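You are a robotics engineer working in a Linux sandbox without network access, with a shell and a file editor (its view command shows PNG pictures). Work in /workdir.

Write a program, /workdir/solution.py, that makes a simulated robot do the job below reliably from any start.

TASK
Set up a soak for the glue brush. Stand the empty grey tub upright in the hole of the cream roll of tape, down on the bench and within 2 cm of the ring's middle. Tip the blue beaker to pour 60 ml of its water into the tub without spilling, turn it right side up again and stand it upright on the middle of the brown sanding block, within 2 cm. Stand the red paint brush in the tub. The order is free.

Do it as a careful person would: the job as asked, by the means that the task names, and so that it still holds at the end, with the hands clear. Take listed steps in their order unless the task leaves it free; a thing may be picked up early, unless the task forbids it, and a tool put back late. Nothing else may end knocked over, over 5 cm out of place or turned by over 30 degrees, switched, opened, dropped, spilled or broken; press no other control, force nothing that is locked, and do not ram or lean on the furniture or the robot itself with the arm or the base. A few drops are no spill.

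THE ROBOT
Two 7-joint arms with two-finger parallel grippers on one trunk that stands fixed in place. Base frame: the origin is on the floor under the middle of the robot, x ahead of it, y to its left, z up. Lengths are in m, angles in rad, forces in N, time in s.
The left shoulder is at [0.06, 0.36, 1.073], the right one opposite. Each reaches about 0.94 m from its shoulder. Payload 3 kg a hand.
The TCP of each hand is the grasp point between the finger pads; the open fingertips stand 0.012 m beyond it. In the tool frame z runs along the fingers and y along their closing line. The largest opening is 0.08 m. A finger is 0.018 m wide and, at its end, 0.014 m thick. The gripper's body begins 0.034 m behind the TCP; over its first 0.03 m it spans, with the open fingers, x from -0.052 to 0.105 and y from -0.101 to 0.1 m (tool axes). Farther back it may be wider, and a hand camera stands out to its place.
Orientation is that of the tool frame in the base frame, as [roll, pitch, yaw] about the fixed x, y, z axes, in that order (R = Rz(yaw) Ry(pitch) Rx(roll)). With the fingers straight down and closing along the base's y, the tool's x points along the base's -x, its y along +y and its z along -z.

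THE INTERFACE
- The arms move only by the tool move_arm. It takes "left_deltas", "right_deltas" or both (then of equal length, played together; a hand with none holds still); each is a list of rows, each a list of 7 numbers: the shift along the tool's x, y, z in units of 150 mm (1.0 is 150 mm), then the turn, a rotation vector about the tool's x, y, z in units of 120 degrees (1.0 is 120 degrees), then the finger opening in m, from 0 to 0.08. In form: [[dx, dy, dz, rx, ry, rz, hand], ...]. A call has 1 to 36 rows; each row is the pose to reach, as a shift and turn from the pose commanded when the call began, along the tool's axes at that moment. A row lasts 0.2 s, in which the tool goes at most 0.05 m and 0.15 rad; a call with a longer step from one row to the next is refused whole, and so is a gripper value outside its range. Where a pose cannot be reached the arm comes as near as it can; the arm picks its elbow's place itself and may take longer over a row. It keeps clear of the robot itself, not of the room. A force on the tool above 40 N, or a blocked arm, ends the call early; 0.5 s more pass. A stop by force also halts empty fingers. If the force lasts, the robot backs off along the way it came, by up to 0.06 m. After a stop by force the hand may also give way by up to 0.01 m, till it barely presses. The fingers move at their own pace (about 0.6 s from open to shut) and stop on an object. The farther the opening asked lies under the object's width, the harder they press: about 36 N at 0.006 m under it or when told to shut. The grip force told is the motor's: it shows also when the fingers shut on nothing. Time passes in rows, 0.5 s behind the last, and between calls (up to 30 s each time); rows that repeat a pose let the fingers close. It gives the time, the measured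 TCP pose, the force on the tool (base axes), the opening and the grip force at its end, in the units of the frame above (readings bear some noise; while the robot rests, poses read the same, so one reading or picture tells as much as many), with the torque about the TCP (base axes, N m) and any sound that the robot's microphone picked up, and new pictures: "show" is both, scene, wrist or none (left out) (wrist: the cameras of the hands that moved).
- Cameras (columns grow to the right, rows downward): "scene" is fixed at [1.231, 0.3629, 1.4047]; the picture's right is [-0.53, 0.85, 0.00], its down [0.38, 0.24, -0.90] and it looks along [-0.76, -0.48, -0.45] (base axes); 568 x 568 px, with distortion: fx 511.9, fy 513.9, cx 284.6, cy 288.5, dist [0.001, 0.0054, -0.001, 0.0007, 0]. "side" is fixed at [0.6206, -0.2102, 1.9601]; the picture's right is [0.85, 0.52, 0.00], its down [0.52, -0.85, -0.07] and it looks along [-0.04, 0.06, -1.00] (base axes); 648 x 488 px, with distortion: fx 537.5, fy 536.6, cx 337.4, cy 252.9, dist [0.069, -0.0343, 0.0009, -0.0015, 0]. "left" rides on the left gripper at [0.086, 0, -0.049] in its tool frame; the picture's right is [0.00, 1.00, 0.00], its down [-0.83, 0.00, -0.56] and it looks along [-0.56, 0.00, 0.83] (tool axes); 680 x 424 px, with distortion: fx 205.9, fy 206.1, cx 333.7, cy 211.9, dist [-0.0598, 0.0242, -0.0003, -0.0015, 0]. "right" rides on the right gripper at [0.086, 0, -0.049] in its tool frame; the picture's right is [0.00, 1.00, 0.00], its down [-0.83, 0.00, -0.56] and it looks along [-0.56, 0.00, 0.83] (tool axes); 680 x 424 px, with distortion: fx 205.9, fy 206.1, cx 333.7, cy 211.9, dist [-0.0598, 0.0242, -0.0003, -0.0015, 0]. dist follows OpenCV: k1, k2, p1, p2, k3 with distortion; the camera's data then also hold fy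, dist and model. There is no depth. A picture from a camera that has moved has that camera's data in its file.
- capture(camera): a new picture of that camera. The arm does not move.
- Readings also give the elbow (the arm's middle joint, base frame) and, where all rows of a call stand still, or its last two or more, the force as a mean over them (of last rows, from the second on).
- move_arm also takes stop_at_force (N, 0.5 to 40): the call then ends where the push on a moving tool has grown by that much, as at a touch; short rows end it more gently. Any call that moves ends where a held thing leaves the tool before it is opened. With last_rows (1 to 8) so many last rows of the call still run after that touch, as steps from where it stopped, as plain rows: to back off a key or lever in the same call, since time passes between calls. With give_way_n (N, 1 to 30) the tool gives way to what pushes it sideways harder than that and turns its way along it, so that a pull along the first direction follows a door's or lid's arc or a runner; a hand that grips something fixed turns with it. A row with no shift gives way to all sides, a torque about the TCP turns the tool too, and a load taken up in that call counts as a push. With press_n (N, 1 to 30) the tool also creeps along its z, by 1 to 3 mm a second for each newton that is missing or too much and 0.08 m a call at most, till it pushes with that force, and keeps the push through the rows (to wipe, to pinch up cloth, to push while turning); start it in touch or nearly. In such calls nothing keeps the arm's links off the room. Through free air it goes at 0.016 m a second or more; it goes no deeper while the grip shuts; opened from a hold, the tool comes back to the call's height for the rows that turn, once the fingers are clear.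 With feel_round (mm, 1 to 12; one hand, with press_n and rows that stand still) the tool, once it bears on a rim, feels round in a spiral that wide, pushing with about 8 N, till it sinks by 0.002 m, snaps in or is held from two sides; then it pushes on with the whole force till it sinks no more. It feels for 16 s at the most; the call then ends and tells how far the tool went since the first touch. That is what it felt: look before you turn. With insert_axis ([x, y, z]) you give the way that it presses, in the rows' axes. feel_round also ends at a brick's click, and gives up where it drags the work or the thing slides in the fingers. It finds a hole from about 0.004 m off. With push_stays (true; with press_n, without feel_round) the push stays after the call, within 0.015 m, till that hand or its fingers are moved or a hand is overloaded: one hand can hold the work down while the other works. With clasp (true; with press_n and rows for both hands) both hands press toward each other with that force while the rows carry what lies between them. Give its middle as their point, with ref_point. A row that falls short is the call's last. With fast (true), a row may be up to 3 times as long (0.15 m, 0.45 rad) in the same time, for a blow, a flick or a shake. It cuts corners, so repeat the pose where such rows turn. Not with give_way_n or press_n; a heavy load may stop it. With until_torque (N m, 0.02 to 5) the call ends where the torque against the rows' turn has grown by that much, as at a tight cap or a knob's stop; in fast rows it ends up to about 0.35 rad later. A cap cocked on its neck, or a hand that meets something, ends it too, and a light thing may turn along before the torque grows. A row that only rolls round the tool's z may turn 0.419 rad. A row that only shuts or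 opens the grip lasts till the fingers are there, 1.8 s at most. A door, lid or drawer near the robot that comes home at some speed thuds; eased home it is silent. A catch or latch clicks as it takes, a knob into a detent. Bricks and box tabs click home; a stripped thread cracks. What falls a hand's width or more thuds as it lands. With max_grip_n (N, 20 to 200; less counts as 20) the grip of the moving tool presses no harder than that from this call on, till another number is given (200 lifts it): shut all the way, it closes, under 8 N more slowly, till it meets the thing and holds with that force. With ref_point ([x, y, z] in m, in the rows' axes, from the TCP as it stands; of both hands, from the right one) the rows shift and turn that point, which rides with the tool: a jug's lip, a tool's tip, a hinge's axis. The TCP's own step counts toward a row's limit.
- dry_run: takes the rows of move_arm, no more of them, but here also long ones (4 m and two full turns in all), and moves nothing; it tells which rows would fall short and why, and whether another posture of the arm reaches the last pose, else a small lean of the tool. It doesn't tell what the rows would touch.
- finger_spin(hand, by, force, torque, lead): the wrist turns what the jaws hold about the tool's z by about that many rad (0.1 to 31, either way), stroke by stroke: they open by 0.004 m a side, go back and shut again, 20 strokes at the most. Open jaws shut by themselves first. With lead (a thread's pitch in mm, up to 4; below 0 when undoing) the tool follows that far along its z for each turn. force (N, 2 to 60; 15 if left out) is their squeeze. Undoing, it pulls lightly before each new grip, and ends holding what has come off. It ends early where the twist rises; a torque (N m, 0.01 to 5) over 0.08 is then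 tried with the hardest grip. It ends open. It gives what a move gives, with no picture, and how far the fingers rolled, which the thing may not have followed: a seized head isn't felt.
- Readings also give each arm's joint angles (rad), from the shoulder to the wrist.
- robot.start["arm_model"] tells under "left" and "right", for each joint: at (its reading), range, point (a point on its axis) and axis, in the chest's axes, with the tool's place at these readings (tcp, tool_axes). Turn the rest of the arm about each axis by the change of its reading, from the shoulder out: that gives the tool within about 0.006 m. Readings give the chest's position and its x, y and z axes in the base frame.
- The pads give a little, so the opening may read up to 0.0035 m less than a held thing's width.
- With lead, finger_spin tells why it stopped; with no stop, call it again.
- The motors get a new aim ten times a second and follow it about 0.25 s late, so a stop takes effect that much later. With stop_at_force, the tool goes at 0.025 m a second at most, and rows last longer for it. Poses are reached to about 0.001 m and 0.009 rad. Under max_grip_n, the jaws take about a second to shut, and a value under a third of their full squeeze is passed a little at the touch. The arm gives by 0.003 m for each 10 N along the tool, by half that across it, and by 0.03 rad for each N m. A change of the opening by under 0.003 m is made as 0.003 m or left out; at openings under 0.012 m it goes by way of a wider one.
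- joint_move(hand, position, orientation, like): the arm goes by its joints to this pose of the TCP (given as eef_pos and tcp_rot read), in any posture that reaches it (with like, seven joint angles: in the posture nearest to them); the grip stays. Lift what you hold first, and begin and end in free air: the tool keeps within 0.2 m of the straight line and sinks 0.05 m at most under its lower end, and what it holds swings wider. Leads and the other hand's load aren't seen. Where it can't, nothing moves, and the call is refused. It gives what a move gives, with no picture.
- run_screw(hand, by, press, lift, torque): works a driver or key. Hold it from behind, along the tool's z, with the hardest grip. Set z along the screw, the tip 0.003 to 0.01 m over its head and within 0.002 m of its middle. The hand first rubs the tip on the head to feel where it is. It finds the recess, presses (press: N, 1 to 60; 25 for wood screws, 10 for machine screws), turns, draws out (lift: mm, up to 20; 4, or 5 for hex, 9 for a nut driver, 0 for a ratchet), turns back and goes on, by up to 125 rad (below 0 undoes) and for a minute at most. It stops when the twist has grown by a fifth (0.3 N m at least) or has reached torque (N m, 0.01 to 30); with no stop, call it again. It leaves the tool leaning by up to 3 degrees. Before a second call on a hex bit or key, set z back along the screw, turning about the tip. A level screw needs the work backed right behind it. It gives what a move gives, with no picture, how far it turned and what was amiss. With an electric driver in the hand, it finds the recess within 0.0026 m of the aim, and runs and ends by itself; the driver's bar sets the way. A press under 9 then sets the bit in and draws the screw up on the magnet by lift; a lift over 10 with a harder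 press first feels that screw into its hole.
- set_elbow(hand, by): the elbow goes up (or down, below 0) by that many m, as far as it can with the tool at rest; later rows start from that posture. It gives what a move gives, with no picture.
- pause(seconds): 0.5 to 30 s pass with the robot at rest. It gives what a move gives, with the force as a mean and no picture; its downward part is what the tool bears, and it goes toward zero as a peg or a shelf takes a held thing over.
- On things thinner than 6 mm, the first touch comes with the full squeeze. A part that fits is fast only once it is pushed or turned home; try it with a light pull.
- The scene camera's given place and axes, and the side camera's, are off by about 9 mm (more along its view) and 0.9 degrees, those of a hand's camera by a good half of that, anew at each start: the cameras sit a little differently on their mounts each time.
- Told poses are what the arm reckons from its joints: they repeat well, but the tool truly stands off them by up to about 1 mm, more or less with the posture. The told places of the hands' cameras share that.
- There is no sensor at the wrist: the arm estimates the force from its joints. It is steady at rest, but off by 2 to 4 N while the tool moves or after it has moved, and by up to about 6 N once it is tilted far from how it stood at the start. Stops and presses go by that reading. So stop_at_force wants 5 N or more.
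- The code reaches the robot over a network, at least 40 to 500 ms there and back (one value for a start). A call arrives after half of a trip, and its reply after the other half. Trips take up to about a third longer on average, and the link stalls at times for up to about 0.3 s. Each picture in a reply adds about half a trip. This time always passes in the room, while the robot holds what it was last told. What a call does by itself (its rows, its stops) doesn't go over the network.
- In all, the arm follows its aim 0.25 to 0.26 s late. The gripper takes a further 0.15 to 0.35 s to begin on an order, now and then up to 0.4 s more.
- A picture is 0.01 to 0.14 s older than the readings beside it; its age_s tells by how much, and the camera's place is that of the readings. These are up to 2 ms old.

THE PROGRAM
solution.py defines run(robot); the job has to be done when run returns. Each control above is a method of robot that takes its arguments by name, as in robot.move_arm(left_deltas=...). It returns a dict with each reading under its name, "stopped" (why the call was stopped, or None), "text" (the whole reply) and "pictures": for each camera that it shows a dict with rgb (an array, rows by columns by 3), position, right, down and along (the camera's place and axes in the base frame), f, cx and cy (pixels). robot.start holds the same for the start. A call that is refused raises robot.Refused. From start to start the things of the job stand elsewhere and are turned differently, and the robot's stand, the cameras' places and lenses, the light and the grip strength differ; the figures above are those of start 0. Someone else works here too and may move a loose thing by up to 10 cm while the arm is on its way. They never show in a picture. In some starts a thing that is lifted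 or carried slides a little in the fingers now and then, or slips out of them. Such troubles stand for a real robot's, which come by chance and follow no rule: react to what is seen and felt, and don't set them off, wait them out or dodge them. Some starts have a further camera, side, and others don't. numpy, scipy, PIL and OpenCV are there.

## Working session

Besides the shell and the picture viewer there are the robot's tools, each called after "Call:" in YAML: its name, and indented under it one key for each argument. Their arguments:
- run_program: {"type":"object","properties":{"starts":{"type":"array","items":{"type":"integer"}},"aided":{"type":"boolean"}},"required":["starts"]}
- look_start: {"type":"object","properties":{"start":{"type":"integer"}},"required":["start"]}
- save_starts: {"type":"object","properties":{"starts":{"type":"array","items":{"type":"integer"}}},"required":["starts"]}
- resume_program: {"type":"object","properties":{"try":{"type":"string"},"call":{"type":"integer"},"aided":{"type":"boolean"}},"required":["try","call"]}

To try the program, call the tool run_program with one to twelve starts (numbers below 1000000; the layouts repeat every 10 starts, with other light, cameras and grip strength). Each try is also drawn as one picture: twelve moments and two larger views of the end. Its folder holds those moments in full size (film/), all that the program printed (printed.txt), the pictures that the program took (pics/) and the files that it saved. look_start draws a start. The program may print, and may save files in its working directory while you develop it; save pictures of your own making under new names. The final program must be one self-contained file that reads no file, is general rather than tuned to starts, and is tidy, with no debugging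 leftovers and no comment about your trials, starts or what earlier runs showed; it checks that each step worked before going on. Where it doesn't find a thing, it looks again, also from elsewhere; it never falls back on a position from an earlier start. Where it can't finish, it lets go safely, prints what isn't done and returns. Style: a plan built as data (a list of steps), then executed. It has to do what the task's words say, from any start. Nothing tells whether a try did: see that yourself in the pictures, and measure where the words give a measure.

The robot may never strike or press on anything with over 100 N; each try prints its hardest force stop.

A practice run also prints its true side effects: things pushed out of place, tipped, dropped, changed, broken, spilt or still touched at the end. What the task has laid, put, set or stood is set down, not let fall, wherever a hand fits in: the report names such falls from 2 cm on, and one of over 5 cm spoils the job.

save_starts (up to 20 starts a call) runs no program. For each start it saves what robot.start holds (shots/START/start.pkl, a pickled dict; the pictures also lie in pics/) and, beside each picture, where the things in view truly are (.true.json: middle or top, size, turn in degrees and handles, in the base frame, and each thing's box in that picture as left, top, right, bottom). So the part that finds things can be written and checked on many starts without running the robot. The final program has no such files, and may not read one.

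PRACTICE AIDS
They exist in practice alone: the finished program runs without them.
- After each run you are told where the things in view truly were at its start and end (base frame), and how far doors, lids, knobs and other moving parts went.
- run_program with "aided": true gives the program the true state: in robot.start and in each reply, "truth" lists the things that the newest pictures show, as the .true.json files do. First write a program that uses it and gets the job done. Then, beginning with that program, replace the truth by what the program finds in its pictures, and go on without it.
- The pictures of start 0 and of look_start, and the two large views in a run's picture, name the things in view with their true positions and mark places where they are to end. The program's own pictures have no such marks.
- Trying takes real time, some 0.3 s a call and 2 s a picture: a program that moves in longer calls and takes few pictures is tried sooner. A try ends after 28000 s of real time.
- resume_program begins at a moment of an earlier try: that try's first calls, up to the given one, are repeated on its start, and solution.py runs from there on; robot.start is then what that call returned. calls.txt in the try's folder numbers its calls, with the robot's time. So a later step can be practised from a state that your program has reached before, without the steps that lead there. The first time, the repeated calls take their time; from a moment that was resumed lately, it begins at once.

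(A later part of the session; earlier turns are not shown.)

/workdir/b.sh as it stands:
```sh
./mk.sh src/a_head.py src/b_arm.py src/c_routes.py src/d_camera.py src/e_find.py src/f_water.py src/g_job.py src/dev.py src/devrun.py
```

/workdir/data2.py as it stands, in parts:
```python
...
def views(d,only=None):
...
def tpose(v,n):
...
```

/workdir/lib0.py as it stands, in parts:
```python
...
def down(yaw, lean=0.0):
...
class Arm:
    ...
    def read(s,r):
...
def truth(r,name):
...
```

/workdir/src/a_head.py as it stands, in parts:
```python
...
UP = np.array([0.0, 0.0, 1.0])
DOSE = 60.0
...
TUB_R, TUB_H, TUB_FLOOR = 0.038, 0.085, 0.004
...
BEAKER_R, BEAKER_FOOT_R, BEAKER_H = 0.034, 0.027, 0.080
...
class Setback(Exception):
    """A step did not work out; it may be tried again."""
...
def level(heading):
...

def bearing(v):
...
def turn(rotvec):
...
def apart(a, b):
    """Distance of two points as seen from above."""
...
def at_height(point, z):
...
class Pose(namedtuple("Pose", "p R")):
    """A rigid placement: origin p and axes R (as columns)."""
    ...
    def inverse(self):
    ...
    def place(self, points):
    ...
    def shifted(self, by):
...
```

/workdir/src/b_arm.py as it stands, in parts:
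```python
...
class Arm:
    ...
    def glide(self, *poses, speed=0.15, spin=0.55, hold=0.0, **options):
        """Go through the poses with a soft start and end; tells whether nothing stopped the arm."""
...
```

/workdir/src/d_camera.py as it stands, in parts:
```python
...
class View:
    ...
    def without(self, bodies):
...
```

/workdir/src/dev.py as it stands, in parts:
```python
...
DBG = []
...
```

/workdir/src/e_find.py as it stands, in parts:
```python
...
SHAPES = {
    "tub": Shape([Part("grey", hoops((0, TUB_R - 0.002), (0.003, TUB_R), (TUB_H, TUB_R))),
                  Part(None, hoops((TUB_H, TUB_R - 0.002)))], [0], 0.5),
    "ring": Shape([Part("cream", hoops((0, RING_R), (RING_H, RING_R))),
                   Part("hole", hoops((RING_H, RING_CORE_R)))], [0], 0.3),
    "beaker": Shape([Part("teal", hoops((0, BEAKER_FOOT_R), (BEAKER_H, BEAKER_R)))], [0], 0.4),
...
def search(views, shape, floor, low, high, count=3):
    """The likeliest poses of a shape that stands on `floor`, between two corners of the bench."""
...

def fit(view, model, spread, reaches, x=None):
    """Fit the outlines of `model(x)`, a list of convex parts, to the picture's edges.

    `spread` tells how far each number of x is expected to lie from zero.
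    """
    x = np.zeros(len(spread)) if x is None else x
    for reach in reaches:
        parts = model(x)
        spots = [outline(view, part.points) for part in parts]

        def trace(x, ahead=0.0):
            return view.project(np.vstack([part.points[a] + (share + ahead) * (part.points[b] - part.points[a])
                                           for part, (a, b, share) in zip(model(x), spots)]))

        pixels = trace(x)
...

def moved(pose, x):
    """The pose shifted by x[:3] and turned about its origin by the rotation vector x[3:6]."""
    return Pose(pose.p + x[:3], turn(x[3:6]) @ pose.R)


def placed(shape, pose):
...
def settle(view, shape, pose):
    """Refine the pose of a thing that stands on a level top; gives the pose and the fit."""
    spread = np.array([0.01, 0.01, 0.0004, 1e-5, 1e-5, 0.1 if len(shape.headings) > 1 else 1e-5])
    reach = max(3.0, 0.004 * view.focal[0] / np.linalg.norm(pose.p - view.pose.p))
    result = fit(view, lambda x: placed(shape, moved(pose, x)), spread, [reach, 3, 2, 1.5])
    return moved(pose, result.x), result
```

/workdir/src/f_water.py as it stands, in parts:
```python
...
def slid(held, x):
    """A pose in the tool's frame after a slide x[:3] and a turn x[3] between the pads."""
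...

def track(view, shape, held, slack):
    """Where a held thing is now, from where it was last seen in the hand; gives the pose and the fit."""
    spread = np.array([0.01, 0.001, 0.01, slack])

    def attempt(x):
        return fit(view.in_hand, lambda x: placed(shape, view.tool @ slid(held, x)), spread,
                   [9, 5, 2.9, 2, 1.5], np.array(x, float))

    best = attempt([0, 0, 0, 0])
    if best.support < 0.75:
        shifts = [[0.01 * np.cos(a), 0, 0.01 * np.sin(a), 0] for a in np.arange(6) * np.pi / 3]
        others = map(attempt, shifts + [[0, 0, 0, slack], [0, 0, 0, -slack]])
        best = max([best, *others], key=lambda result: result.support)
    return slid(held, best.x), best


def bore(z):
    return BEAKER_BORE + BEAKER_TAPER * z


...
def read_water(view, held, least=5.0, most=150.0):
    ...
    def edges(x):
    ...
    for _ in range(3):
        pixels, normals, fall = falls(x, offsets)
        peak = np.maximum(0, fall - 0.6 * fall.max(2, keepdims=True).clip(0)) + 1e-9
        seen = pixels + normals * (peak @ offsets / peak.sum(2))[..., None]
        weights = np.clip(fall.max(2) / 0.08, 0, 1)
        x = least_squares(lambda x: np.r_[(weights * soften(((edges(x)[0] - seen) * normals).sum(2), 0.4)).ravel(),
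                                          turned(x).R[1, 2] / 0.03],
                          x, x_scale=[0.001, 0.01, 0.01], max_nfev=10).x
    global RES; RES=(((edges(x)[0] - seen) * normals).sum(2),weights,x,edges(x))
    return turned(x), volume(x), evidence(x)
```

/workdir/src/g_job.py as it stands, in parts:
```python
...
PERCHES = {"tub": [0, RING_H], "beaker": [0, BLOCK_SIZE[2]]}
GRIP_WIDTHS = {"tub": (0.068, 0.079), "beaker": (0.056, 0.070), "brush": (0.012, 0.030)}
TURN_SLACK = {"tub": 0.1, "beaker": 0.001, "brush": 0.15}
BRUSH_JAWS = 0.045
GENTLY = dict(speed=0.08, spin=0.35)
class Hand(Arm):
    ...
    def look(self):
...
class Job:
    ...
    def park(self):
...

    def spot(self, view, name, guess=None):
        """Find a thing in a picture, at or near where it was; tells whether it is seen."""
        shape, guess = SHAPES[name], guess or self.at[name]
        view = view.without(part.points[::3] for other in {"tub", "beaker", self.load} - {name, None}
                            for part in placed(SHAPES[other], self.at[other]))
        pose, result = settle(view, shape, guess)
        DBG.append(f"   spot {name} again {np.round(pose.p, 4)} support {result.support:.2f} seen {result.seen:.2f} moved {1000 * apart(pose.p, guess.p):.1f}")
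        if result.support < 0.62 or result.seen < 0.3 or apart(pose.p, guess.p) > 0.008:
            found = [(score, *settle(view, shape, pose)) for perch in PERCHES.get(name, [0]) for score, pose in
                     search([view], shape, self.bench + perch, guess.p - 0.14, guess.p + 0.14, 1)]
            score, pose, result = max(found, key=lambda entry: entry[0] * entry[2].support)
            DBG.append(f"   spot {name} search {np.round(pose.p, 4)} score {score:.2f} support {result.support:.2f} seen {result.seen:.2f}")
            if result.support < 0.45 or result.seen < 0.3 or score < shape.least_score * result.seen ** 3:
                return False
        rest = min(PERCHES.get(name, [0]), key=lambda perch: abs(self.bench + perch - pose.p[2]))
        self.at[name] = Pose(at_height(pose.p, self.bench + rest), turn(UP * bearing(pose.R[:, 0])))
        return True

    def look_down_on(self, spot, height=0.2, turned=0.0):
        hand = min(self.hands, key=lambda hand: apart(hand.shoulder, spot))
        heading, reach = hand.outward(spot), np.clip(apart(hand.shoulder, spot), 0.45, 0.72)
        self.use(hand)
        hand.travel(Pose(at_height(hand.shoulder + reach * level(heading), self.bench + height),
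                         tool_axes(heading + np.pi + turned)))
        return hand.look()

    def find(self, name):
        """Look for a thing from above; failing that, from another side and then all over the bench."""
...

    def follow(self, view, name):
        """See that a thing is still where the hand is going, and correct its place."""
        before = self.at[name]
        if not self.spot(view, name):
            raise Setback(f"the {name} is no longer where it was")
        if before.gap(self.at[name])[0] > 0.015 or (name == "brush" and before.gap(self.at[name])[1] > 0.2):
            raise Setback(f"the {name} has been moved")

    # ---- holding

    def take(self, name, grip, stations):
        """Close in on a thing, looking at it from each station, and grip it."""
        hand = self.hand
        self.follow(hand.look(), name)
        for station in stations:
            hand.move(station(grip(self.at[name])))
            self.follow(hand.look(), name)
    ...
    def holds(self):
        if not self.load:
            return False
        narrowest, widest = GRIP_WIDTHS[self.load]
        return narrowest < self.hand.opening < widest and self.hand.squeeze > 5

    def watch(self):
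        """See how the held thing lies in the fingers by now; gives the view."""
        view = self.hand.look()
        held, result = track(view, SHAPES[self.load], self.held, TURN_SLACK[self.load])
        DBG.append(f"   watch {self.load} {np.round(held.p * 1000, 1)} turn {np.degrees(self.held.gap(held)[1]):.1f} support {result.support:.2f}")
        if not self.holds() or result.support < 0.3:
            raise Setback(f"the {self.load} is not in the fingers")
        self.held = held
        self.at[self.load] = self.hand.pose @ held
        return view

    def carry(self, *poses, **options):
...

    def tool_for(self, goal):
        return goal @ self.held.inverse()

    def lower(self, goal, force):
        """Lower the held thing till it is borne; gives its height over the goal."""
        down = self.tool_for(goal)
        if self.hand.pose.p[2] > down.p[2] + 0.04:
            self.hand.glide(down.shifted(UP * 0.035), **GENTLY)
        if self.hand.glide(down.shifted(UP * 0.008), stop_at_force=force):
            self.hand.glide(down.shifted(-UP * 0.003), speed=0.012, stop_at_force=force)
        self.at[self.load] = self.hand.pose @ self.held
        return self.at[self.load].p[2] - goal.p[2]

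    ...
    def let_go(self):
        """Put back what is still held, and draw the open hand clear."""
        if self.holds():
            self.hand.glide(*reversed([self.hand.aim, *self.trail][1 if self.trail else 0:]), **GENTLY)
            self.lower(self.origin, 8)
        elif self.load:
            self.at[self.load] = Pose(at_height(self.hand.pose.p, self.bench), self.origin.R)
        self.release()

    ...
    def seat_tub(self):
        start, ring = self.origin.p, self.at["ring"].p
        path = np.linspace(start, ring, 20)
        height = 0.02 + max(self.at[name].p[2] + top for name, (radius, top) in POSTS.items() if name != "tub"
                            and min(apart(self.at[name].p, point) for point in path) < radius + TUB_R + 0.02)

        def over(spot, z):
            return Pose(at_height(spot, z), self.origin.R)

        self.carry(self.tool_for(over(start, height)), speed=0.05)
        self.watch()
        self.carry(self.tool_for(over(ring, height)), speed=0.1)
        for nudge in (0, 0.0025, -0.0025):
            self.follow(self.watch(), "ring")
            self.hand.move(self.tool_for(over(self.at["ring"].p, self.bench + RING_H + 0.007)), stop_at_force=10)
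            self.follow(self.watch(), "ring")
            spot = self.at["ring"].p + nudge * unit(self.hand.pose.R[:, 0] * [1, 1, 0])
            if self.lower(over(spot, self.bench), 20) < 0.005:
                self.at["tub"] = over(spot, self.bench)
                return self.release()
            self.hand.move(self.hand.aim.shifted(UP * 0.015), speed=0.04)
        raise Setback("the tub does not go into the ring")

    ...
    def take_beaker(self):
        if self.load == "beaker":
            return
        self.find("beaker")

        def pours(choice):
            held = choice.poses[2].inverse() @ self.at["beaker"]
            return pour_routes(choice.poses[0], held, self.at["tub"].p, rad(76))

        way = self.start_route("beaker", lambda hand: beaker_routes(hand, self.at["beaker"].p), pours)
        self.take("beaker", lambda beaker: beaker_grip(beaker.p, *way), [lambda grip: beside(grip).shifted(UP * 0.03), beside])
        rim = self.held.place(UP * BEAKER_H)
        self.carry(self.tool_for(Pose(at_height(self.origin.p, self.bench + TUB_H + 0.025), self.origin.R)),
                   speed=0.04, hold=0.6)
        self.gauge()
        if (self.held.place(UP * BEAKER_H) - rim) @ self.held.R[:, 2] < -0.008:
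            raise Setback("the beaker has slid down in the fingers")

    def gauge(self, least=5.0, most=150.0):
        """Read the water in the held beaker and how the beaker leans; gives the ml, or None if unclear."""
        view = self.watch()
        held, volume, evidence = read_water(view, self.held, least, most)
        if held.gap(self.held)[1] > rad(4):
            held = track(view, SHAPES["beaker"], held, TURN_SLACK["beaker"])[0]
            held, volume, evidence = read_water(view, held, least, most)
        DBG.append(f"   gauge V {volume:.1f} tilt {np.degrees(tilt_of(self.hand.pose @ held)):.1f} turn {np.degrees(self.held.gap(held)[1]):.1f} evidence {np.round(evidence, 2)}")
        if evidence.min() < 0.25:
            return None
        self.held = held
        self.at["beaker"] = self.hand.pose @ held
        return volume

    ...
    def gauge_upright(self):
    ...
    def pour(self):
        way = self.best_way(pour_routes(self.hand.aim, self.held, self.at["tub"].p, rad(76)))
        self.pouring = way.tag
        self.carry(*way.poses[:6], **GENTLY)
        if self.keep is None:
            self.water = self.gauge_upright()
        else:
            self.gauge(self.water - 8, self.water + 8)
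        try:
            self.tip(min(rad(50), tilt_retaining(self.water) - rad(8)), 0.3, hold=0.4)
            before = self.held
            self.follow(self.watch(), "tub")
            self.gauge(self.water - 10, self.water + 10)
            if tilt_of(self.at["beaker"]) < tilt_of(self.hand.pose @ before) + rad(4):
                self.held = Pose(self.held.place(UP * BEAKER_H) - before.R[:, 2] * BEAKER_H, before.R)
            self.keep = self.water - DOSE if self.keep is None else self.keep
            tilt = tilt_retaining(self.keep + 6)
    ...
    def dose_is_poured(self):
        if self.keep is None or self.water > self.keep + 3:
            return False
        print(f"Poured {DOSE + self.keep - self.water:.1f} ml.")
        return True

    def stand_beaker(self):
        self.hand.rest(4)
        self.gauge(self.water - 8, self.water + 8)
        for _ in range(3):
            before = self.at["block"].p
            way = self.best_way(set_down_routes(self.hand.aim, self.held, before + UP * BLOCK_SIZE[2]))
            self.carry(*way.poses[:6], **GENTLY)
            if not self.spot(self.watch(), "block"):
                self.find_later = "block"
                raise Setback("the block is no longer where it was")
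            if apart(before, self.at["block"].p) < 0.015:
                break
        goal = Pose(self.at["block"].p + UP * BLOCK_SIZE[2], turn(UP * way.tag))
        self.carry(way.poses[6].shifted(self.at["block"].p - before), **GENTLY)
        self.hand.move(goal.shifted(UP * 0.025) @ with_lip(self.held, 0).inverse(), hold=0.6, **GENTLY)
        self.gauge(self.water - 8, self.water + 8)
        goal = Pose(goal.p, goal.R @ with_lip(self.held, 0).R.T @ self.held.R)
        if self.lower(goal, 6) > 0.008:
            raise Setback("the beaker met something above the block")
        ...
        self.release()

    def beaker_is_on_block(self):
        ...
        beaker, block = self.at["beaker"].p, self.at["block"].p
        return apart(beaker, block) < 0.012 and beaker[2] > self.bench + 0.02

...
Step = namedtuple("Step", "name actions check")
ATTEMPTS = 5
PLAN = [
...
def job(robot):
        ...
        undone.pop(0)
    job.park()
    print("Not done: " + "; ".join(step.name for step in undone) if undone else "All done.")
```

View /workdir/v/a.png

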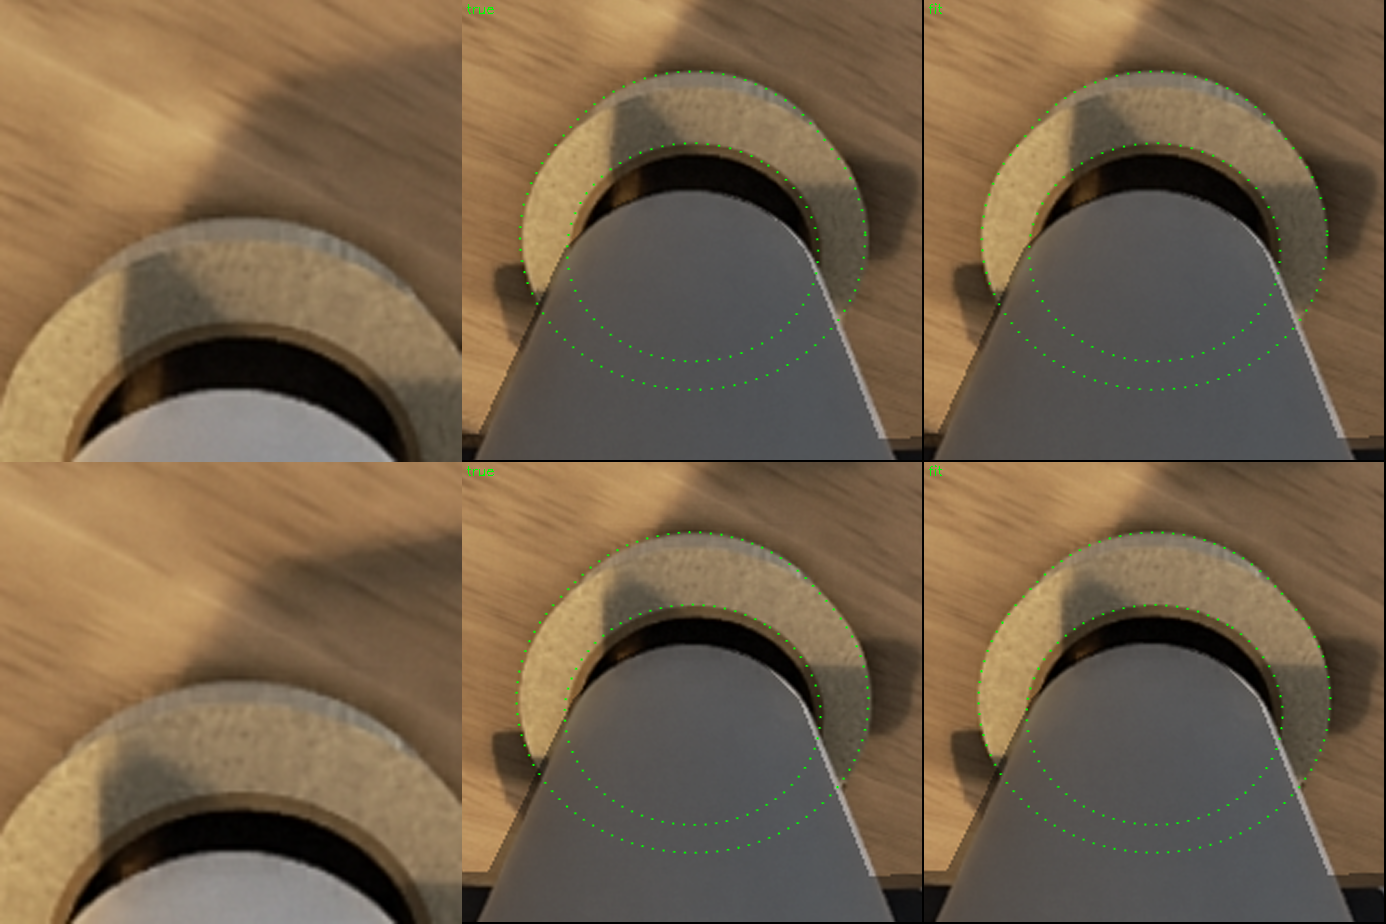

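```bash
cd /workdir && python3 - <<'E'
s=open('src/e_find.py').read()
s=s.replace('''def fit(view, model, spread, reaches, x=None):
    """Fit the outlines of `model(x)`, a list of convex parts, to the picture's edges.

    `spread` tells how far each number of x is expected to lie from zero.
    """
    x = np.zeros(len(spread)) if x is None else x
''','''def fit(view, model, spread, reaches, x):
    """Fit the outlines of `model(x)`, a list of convex parts, to the picture's edges.

    `spread` tells how far each number of x is expected to lie from zero.
    """
''')
s=s.replace('''def moved(pose, x):''','''def best_fit(view, model, spread, reaches, guesses, enough):
    """Fit from one guess after another, till enough of the outline is borne out."""
    best = None
    for guess in guesses:
        result = fit(view, model, spread, reaches, np.array(guess, float))
        if best is None or result.support > best.support + 0.03:
            best = result
        if best.support > enough:
            break
    return best


def scatter(step, laps):
    """Offsets in a plane: none at first, then on ever wider circles."""
    return [(0, 0)] + [step * lap * level(k * np.pi / 3 / lap)[:2] for lap in range(1, laps + 1) for k in range(6 * lap)]


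def moved(pose, x):''')
s=s.replace('''    result = fit(view, lambda x: placed(shape, moved(pose, x)), spread, [reach, 3, 2, 1.5])
''','''    result = best_fit(view, lambda x: placed(shape, moved(pose, x)), spread, [reach, 3, 2, 1.5],
                      [[x, y, 0, 0, 0, 0] for x, y in scatter(0.004, 1)], 0.8)
''')
open('src/e_find.py','w').write(s)

s=open('src/f_water.py').read()
a=s.index('    spread = np.array([0.01, 0.001, 0.01, slack])'); b=s.index('def bore(z)')
s=s[:a]+'''    guesses = [[x, 0, z, 0] for x, z in scatter(0.008, 3)]
    guesses[1:1] = [[0, 0, 0, slack], [0, 0, 0, -slack]]
    result = best_fit(view.in_hand, lambda x: placed(shape, view.tool @ slid(held, x)),
                      np.array([0.01, 0.001, 0.01, slack]), [9, 5, 2.9, 2, 1.5], guesses, 0.7)
    return slid(held, result.x), result


'''+s[b:]
s=s.replace("    global RES; RES=(((edges(x)[0] - seen) * normals).sum(2),weights,x,edges(x))\n","")
open('src/f_water.py','w').write(s)
E
cat > k5.py <<'E'
# brush tracking with the wider search, against truth
from data2 import *
for d in sorted(glob.glob('runs/01[34]_*')):
    V=[v for v in views(d,lambda n,e:e['tag'] in('take_brush','stand_brush') and e['opening']<.03)]
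    for v in V:
        if v.tag=='take_brush': 
            held=v.tool.inverse()@tpose(v,'brush'); mid=held.place([.088,0,.007])
        t=time.time(); h,r=track(v,SHAPES['brush'],held,.15)
        tm=v.tool.inverse().place(v.truth['brush']['centre']) if 'brush' in v.truth else mid*np.nan
        print(d[-2:],v.n,v.tag,r.x*[1000,1000,1000,57],round(r.support,2),'mid err',(h.place([.088,0,.007])-tm)*1000,'true slide',(tm-mid)*1000,round(time.time()-t,1)); held=h
E
python3 k5.py
```

```text
20 116 take_brush [-0.29  0.18 -0.83 -2.1 ] 0.59 mid err [-1.47  0.18  0.87] true slide [ 0. -0. -0.] 2.5
20 155 take_brush [-2.77  0.09 -1.43  0.03] 0.63 mid err [-2.75  0.09 -1.45] true slide [-0. -0. -0.] 2.4
20 157 stand_brush [1.8  0.51 1.31 2.27] 0.58 mid err [ 0.94  0.64 -2.24] true slide [-0.72 -0.04  0.28] 2.5
20 159 stand_brush [-4.19  0.22 12.99  5.09] 0.58 mid err [-1.03  1.02  7.24] true slide [-0.48 -0.19 -0.61] 2.6
21 139 take_brush [ 4.39  1.14 -3.54  0.34] 0.53 mid err [ 4.48  1.14 -3.21] true slide [ 0. -0.  0.] 2.1
21 141 stand_brush [-0.46  0.18  0.76  0.23] 0.58 mid err [ 3.62  1.08 -2.37] true slide [0.45 0.24 0.12] 2.2
21 143 stand_brush [-0.31 -0.18 -0.51  0.17] 0.53 mid err [ 3.47  1.17 -4.01] true slide [ 0.33 -0.03  1.4 ] 2.1
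22 165 take_brush [ 4.13  2.14 -3.71  0.79] 0.57 mid err [ 4.34  2.14 -2.97] true slide [ 0. -0. -0.] 2.2
22 167 stand_brush [-1.03 -0.48  0.48  0.01] 0.55 mid err [ 4.14  1.02 -3.41] true slide [-0.83  0.63  0.92] 2.2
22 169 stand_brush [-0.52  0.51 -0.25  0.15] 0.57 mid err [ 3.1   2.04 -2.86] true slide [-0.28  0.12  0.26] 2.1
23 167 take_brush [ 5.73  0.91 -4.48  0.77] 0.62 mid err [ 5.95  0.91 -3.75] true slide [-0. -0.  0.] 2.1
23 169 stand_brush [-1.37  0.06  0.64 -0.34] 0.59 mid err [ 4.4   0.56 -3.28] true slide [ 0.11  0.41 -0.12] 2.1
23 171 stand_brush [-2.18 -0.34  0.47 -0.18] 0.62 mid err [ 2.31  0.26 -3.63] true slide [-0.02  0.37  0.55] 2.1
25 136 take_brush [ 3.59  0.5  -4.1   0.78] 0.59 mid err [ 3.69  0.5  -3.41] true slide [ 0.  0. -0.] 2.3
25 138 stand_brush [-0.9  -0.01  1.76  1.02] 0.61 mid err [ 2.39  0.91 -1.32] true slide [ 0.48 -0.43  0.5 ] 2.2
25 140 stand_brush [ 3.94 -0.3  -0.41  0.8 ] 0.62 mid err [ 1.46 -0.25 -2.67] true slide [5.44 0.43 2.1 ] 2.1
26 166 take_brush [-2.92  1.17  4.82  4.2 ] 0.67 mid err [-0.78  1.17  1.31] true slide [-0.  0. -0.] 2.5
26 168 stand_brush [ 1.26 -0.   -2.45 -1.87] 0.66 mid err [-0.88  0.82 -0.44] true slide [0.28 0.34 0.78] 2.6
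26 170 stand_brush [-0.08  0.15  0.81  1.67] 0.66 mid err [1.43 1.47 0.53] true slide [-1.21 -0.15 -0.73] 2.5
27 139 take_brush [ 0.92 -0.09 -3.34  1.08] 0.58 mid err [ 1.22 -0.09 -2.3 ] true slide [ 0. -0. -0.] 2.0
27 141 stand_brush [ 4.44  0.15  0.17 -0.62] 0.51 mid err [ 5.88 -0.03 -3.48] true slide [-0.35  0.1   0.76] 2.0
27 143 stand_brush [-1.37  0.    0.48 -0.11] 0.53 mid err [ 3.45 -0.41 -2.6 ] true slide [0.68 0.48 0.27] 2.1
28 112 take_brush [-0.39 -1.27 -2.01  0.59] 0.58 mid err [-0.07 -1.27 -2.5 ] true slide [ 0. -0. -0.] 2.9
28 114 stand_brush [-2.17  0.06  2.89  3.52] 0.61 mid err [-0.54 -0.98 -2.65] true slide [-0.02 -0.22  0.1 ] 2.9
28 116 stand_brush [ 2.33 -0.35 -0.97 -2.71] 0.51 mid err [ 0.01 -1.15 -1.41] true slide [ 0.34 -0.4   0.06] 2.9
29 145 take_brush [ 5.86 -0.11 -5.13  0.67] 0.58 mid err [ 6.05 -0.11 -4.5 ] true slide [ 0. -0. -0.] 2.1
29 147 stand_brush [-2.71 -0.19  2.24 -0.55] 0.54 mid err [ 2.78  0.61 -2.49] true slide [ 0.46 -0.9  -0.22] 2.0
29 149 stand_brush [-0.75 -0.07 -0.86 -0.59] 0.55 mid err [ 1.95 -0.56 -4.34] true slide [0.4  0.19 0.24] 2.0
```

```bash
cd /workdir && python3 - <<'E'
s=open('src/e_find.py').read()
s=s.replace("best.support + 0.03","best.support + 0.05")
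open('src/e_find.py','w').write(s)
s=open('src/f_water.py').read()
s=s.replace("def track(view, shape, held, slack):","def track(view, shape, held, slack, enough):").replace("guesses, 0.7)","guesses, enough)")
open('src/f_water.py','w').write(s)

s=open('src/g_job.py').read()
def rep(a,b):
    global s
    assert s.count(a)==1,(s.count(a),a)
    s=s.replace(a,b)
rep('''GRIP_WIDTHS = {"tub": (0.068, 0.079), "beaker": (0.056, 0.070), "brush": (0.012, 0.030)}
TURN_SLACK = {"tub": 0.1, "beaker": 0.001, "brush": 0.15}
''','''# The openings that hold a thing, how much of a turn in the fingers its outline tells, and a good fit's support.
Hold = namedtuple("Hold", "narrowest widest slack support")
HOLDS = {"tub": Hold(0.068, 0.079, 0.1, 0.7), "beaker": Hold(0.056, 0.070, 0.001, 0.7),
         "brush": Hold(0.012, 0.030, 0.15, 0.5)}
''')
a=s.index("    def spot(self"); b=s.index("    def look_down_on")
s=s[:a]+'''    def spot(self, view, name, guess=None, roam=True):
        """Find a thing in a picture, where it was or (with `roam`) near there; tells whether it is seen."""
        shape, guess, perches = SHAPES[name], guess or self.at[name], PERCHES.get(name, [0])
        view = view.without(part.points[::3] for other in {"tub", "beaker", self.load} - {name, None}
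                            for part in placed(SHAPES[other], self.at[other]))
        fits = [settle(view, shape, guess)]
        DBG.append(f"   spot {name} again {np.round(fits[0][0].p, 4)} support {fits[0][1].support:.2f} seen {fits[0][1].seen:.2f} moved {1000 * apart(fits[0][0].p, guess.p):.1f}")
        if roam and (fits[0][1].support < 0.75 or fits[0][1].seen < 0.3):
            for perch in perches:
                score, pose = search([view], shape, self.bench + perch, guess.p - 0.14, guess.p + 0.14, 1)[0]
                pose, result = settle(view, shape, pose)
                DBG.append(f"   spot {name} search {np.round(pose.p, 4)} score {score:.2f} support {result.support:.2f} seen {result.seen:.2f}")
                if score > shape.least_score * result.seen ** 3:
                    fits.append((pose, result))
        pose, result = max(fits, key=lambda entry: entry[1].support * min(1, entry[1].seen / 0.4))
        if result.support < 0.5 or result.seen < 0.3:
            return False
        perch = min(perches, key=lambda perch: abs(self.bench + perch - pose.p[2]))
        self.at[name] = Pose(at_height(pose.p, self.bench + perch), turn(UP * bearing(pose.R[:, 0])))
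        return True

'''+s[b:]
a=s.index("    def follow(self"); b=s.index("    # ---- holding")
s=s[:a]+'''    def follow(self, view, name):
        """See that a thing is still where the hand is going, and correct its place."""
        if not self.spot(view, name, roam=False):
            raise Setback(f"the {name} is no longer where it was")

'''+s[b:]
rep('''        if not self.load:
            return False
        narrowest, widest = GRIP_WIDTHS[self.load]
        return narrowest < self.hand.opening < widest and self.hand.squeeze > 5
''','''        hold = HOLDS.get(self.load)
        return hold and hold.narrowest < self.hand.opening < hold.widest and self.hand.squeeze > 5
''')
rep('''        view = self.hand.look()
        held, result = track(view, SHAPES[self.load], self.held, TURN_SLACK[self.load])
''','''        view, hold = self.hand.look(), HOLDS[self.load]
        held, result = track(view, SHAPES[self.load], self.held, hold.slack, hold.support)
''')
rep("result.support < 0.3:\n            raise Setback(f\"the {self.load} is not in the fingers\")","result.support < hold.support - 0.13:\n            raise Setback(f\"the {self.load} does not lie in the fingers as it should\")")
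rep('''track(view, SHAPES["beaker"], held, TURN_SLACK["beaker"])[0]''','''track(view, SHAPES["beaker"], held, HOLDS["beaker"].slack, HOLDS["beaker"].support)[0]''')
rep('''    def tool_for(self''','''    def lift(self, height, **options):
        """Raise the held thing to a height; a grip in which it has sunk is not good for carrying."""
        self.carry(self.hand.aim.shifted(UP * (height - self.origin.p[2])), **options)
        self.watch()
        if self.at[self.load].p[2] < height - 0.01:
            raise Setback(f"the {self.load} has slid down in the fingers")

    def tool_for(self''')
rep('''            self.hand.glide(down.shifted(UP * 0.035), **GENTLY)
''','''            self.hand.glide(down.shifted(UP * 0.04), **GENTLY)
''')
rep("down.p[2] + 0.04:","down.p[2] + 0.05:")
rep('''            self.hand.glide(*reversed([self.hand.aim, *self.trail][1 if self.trail else 0:]), **GENTLY)
''','''            if self.trail:
                self.hand.glide(*reversed(self.trail), **GENTLY)
''')
rep('height = 0.02 + max(','height = 0.03 + max(')
rep('''        self.carry(self.tool_for(over(start, height)), speed=0.05)
        self.watch()
''','''        self.lift(height, speed=0.05)
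''')
rep('''        rim = self.held.place(UP * BEAKER_H)
        self.carry(self.tool_for(Pose(at_height(self.origin.p, self.bench + TUB_H + 0.025), self.origin.R)),
                   speed=0.04, hold=0.6)
        self.gauge()
        if (self.held.place(UP * BEAKER_H) - rim) @ self.held.R[:, 2] < -0.008:
            raise Setback("the beaker has slid down in the fingers")
''','''        self.lift(self.bench + TUB_H + 0.025, speed=0.04, hold=0.6)
        self.gauge()
''')
rep('''        self.find("beaker")

        def pours''','''        for name in ("block" if self.dose_is_poured() else "tub", "beaker"):
            self.find(name)

        def pours''')
rep('''        if self.keep is None:
            self.water = self.gauge_upright()
        else:
            self.gauge(self.water - 8, self.water + 8)
''','''        self.water = self.gauge_upright()
''')
rep('''        if self.keep is None or self.water > self.keep + 3:
            return False
        print(f"Poured {DOSE + self.keep - self.water:.1f} ml.")
        return True
''','''        return self.keep is not None and self.water < self.keep + 3
''')
rep('''                self.find_later = "block"
''','')
rep("apart(beaker, block) < 0.012","apart(beaker, block) < 0.015")
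rep("ATTEMPTS = 5","ATTEMPTS = 6")
rep('''    job.park()
''','''    job.park()
    if job.keep is not None:
        print(f"Poured {DOSE + job.keep - job.water:.0f} ml.")
''')
open('src/g_job.py','w').write(s)
E
./b.sh
```

```text
built 1427 lines
```

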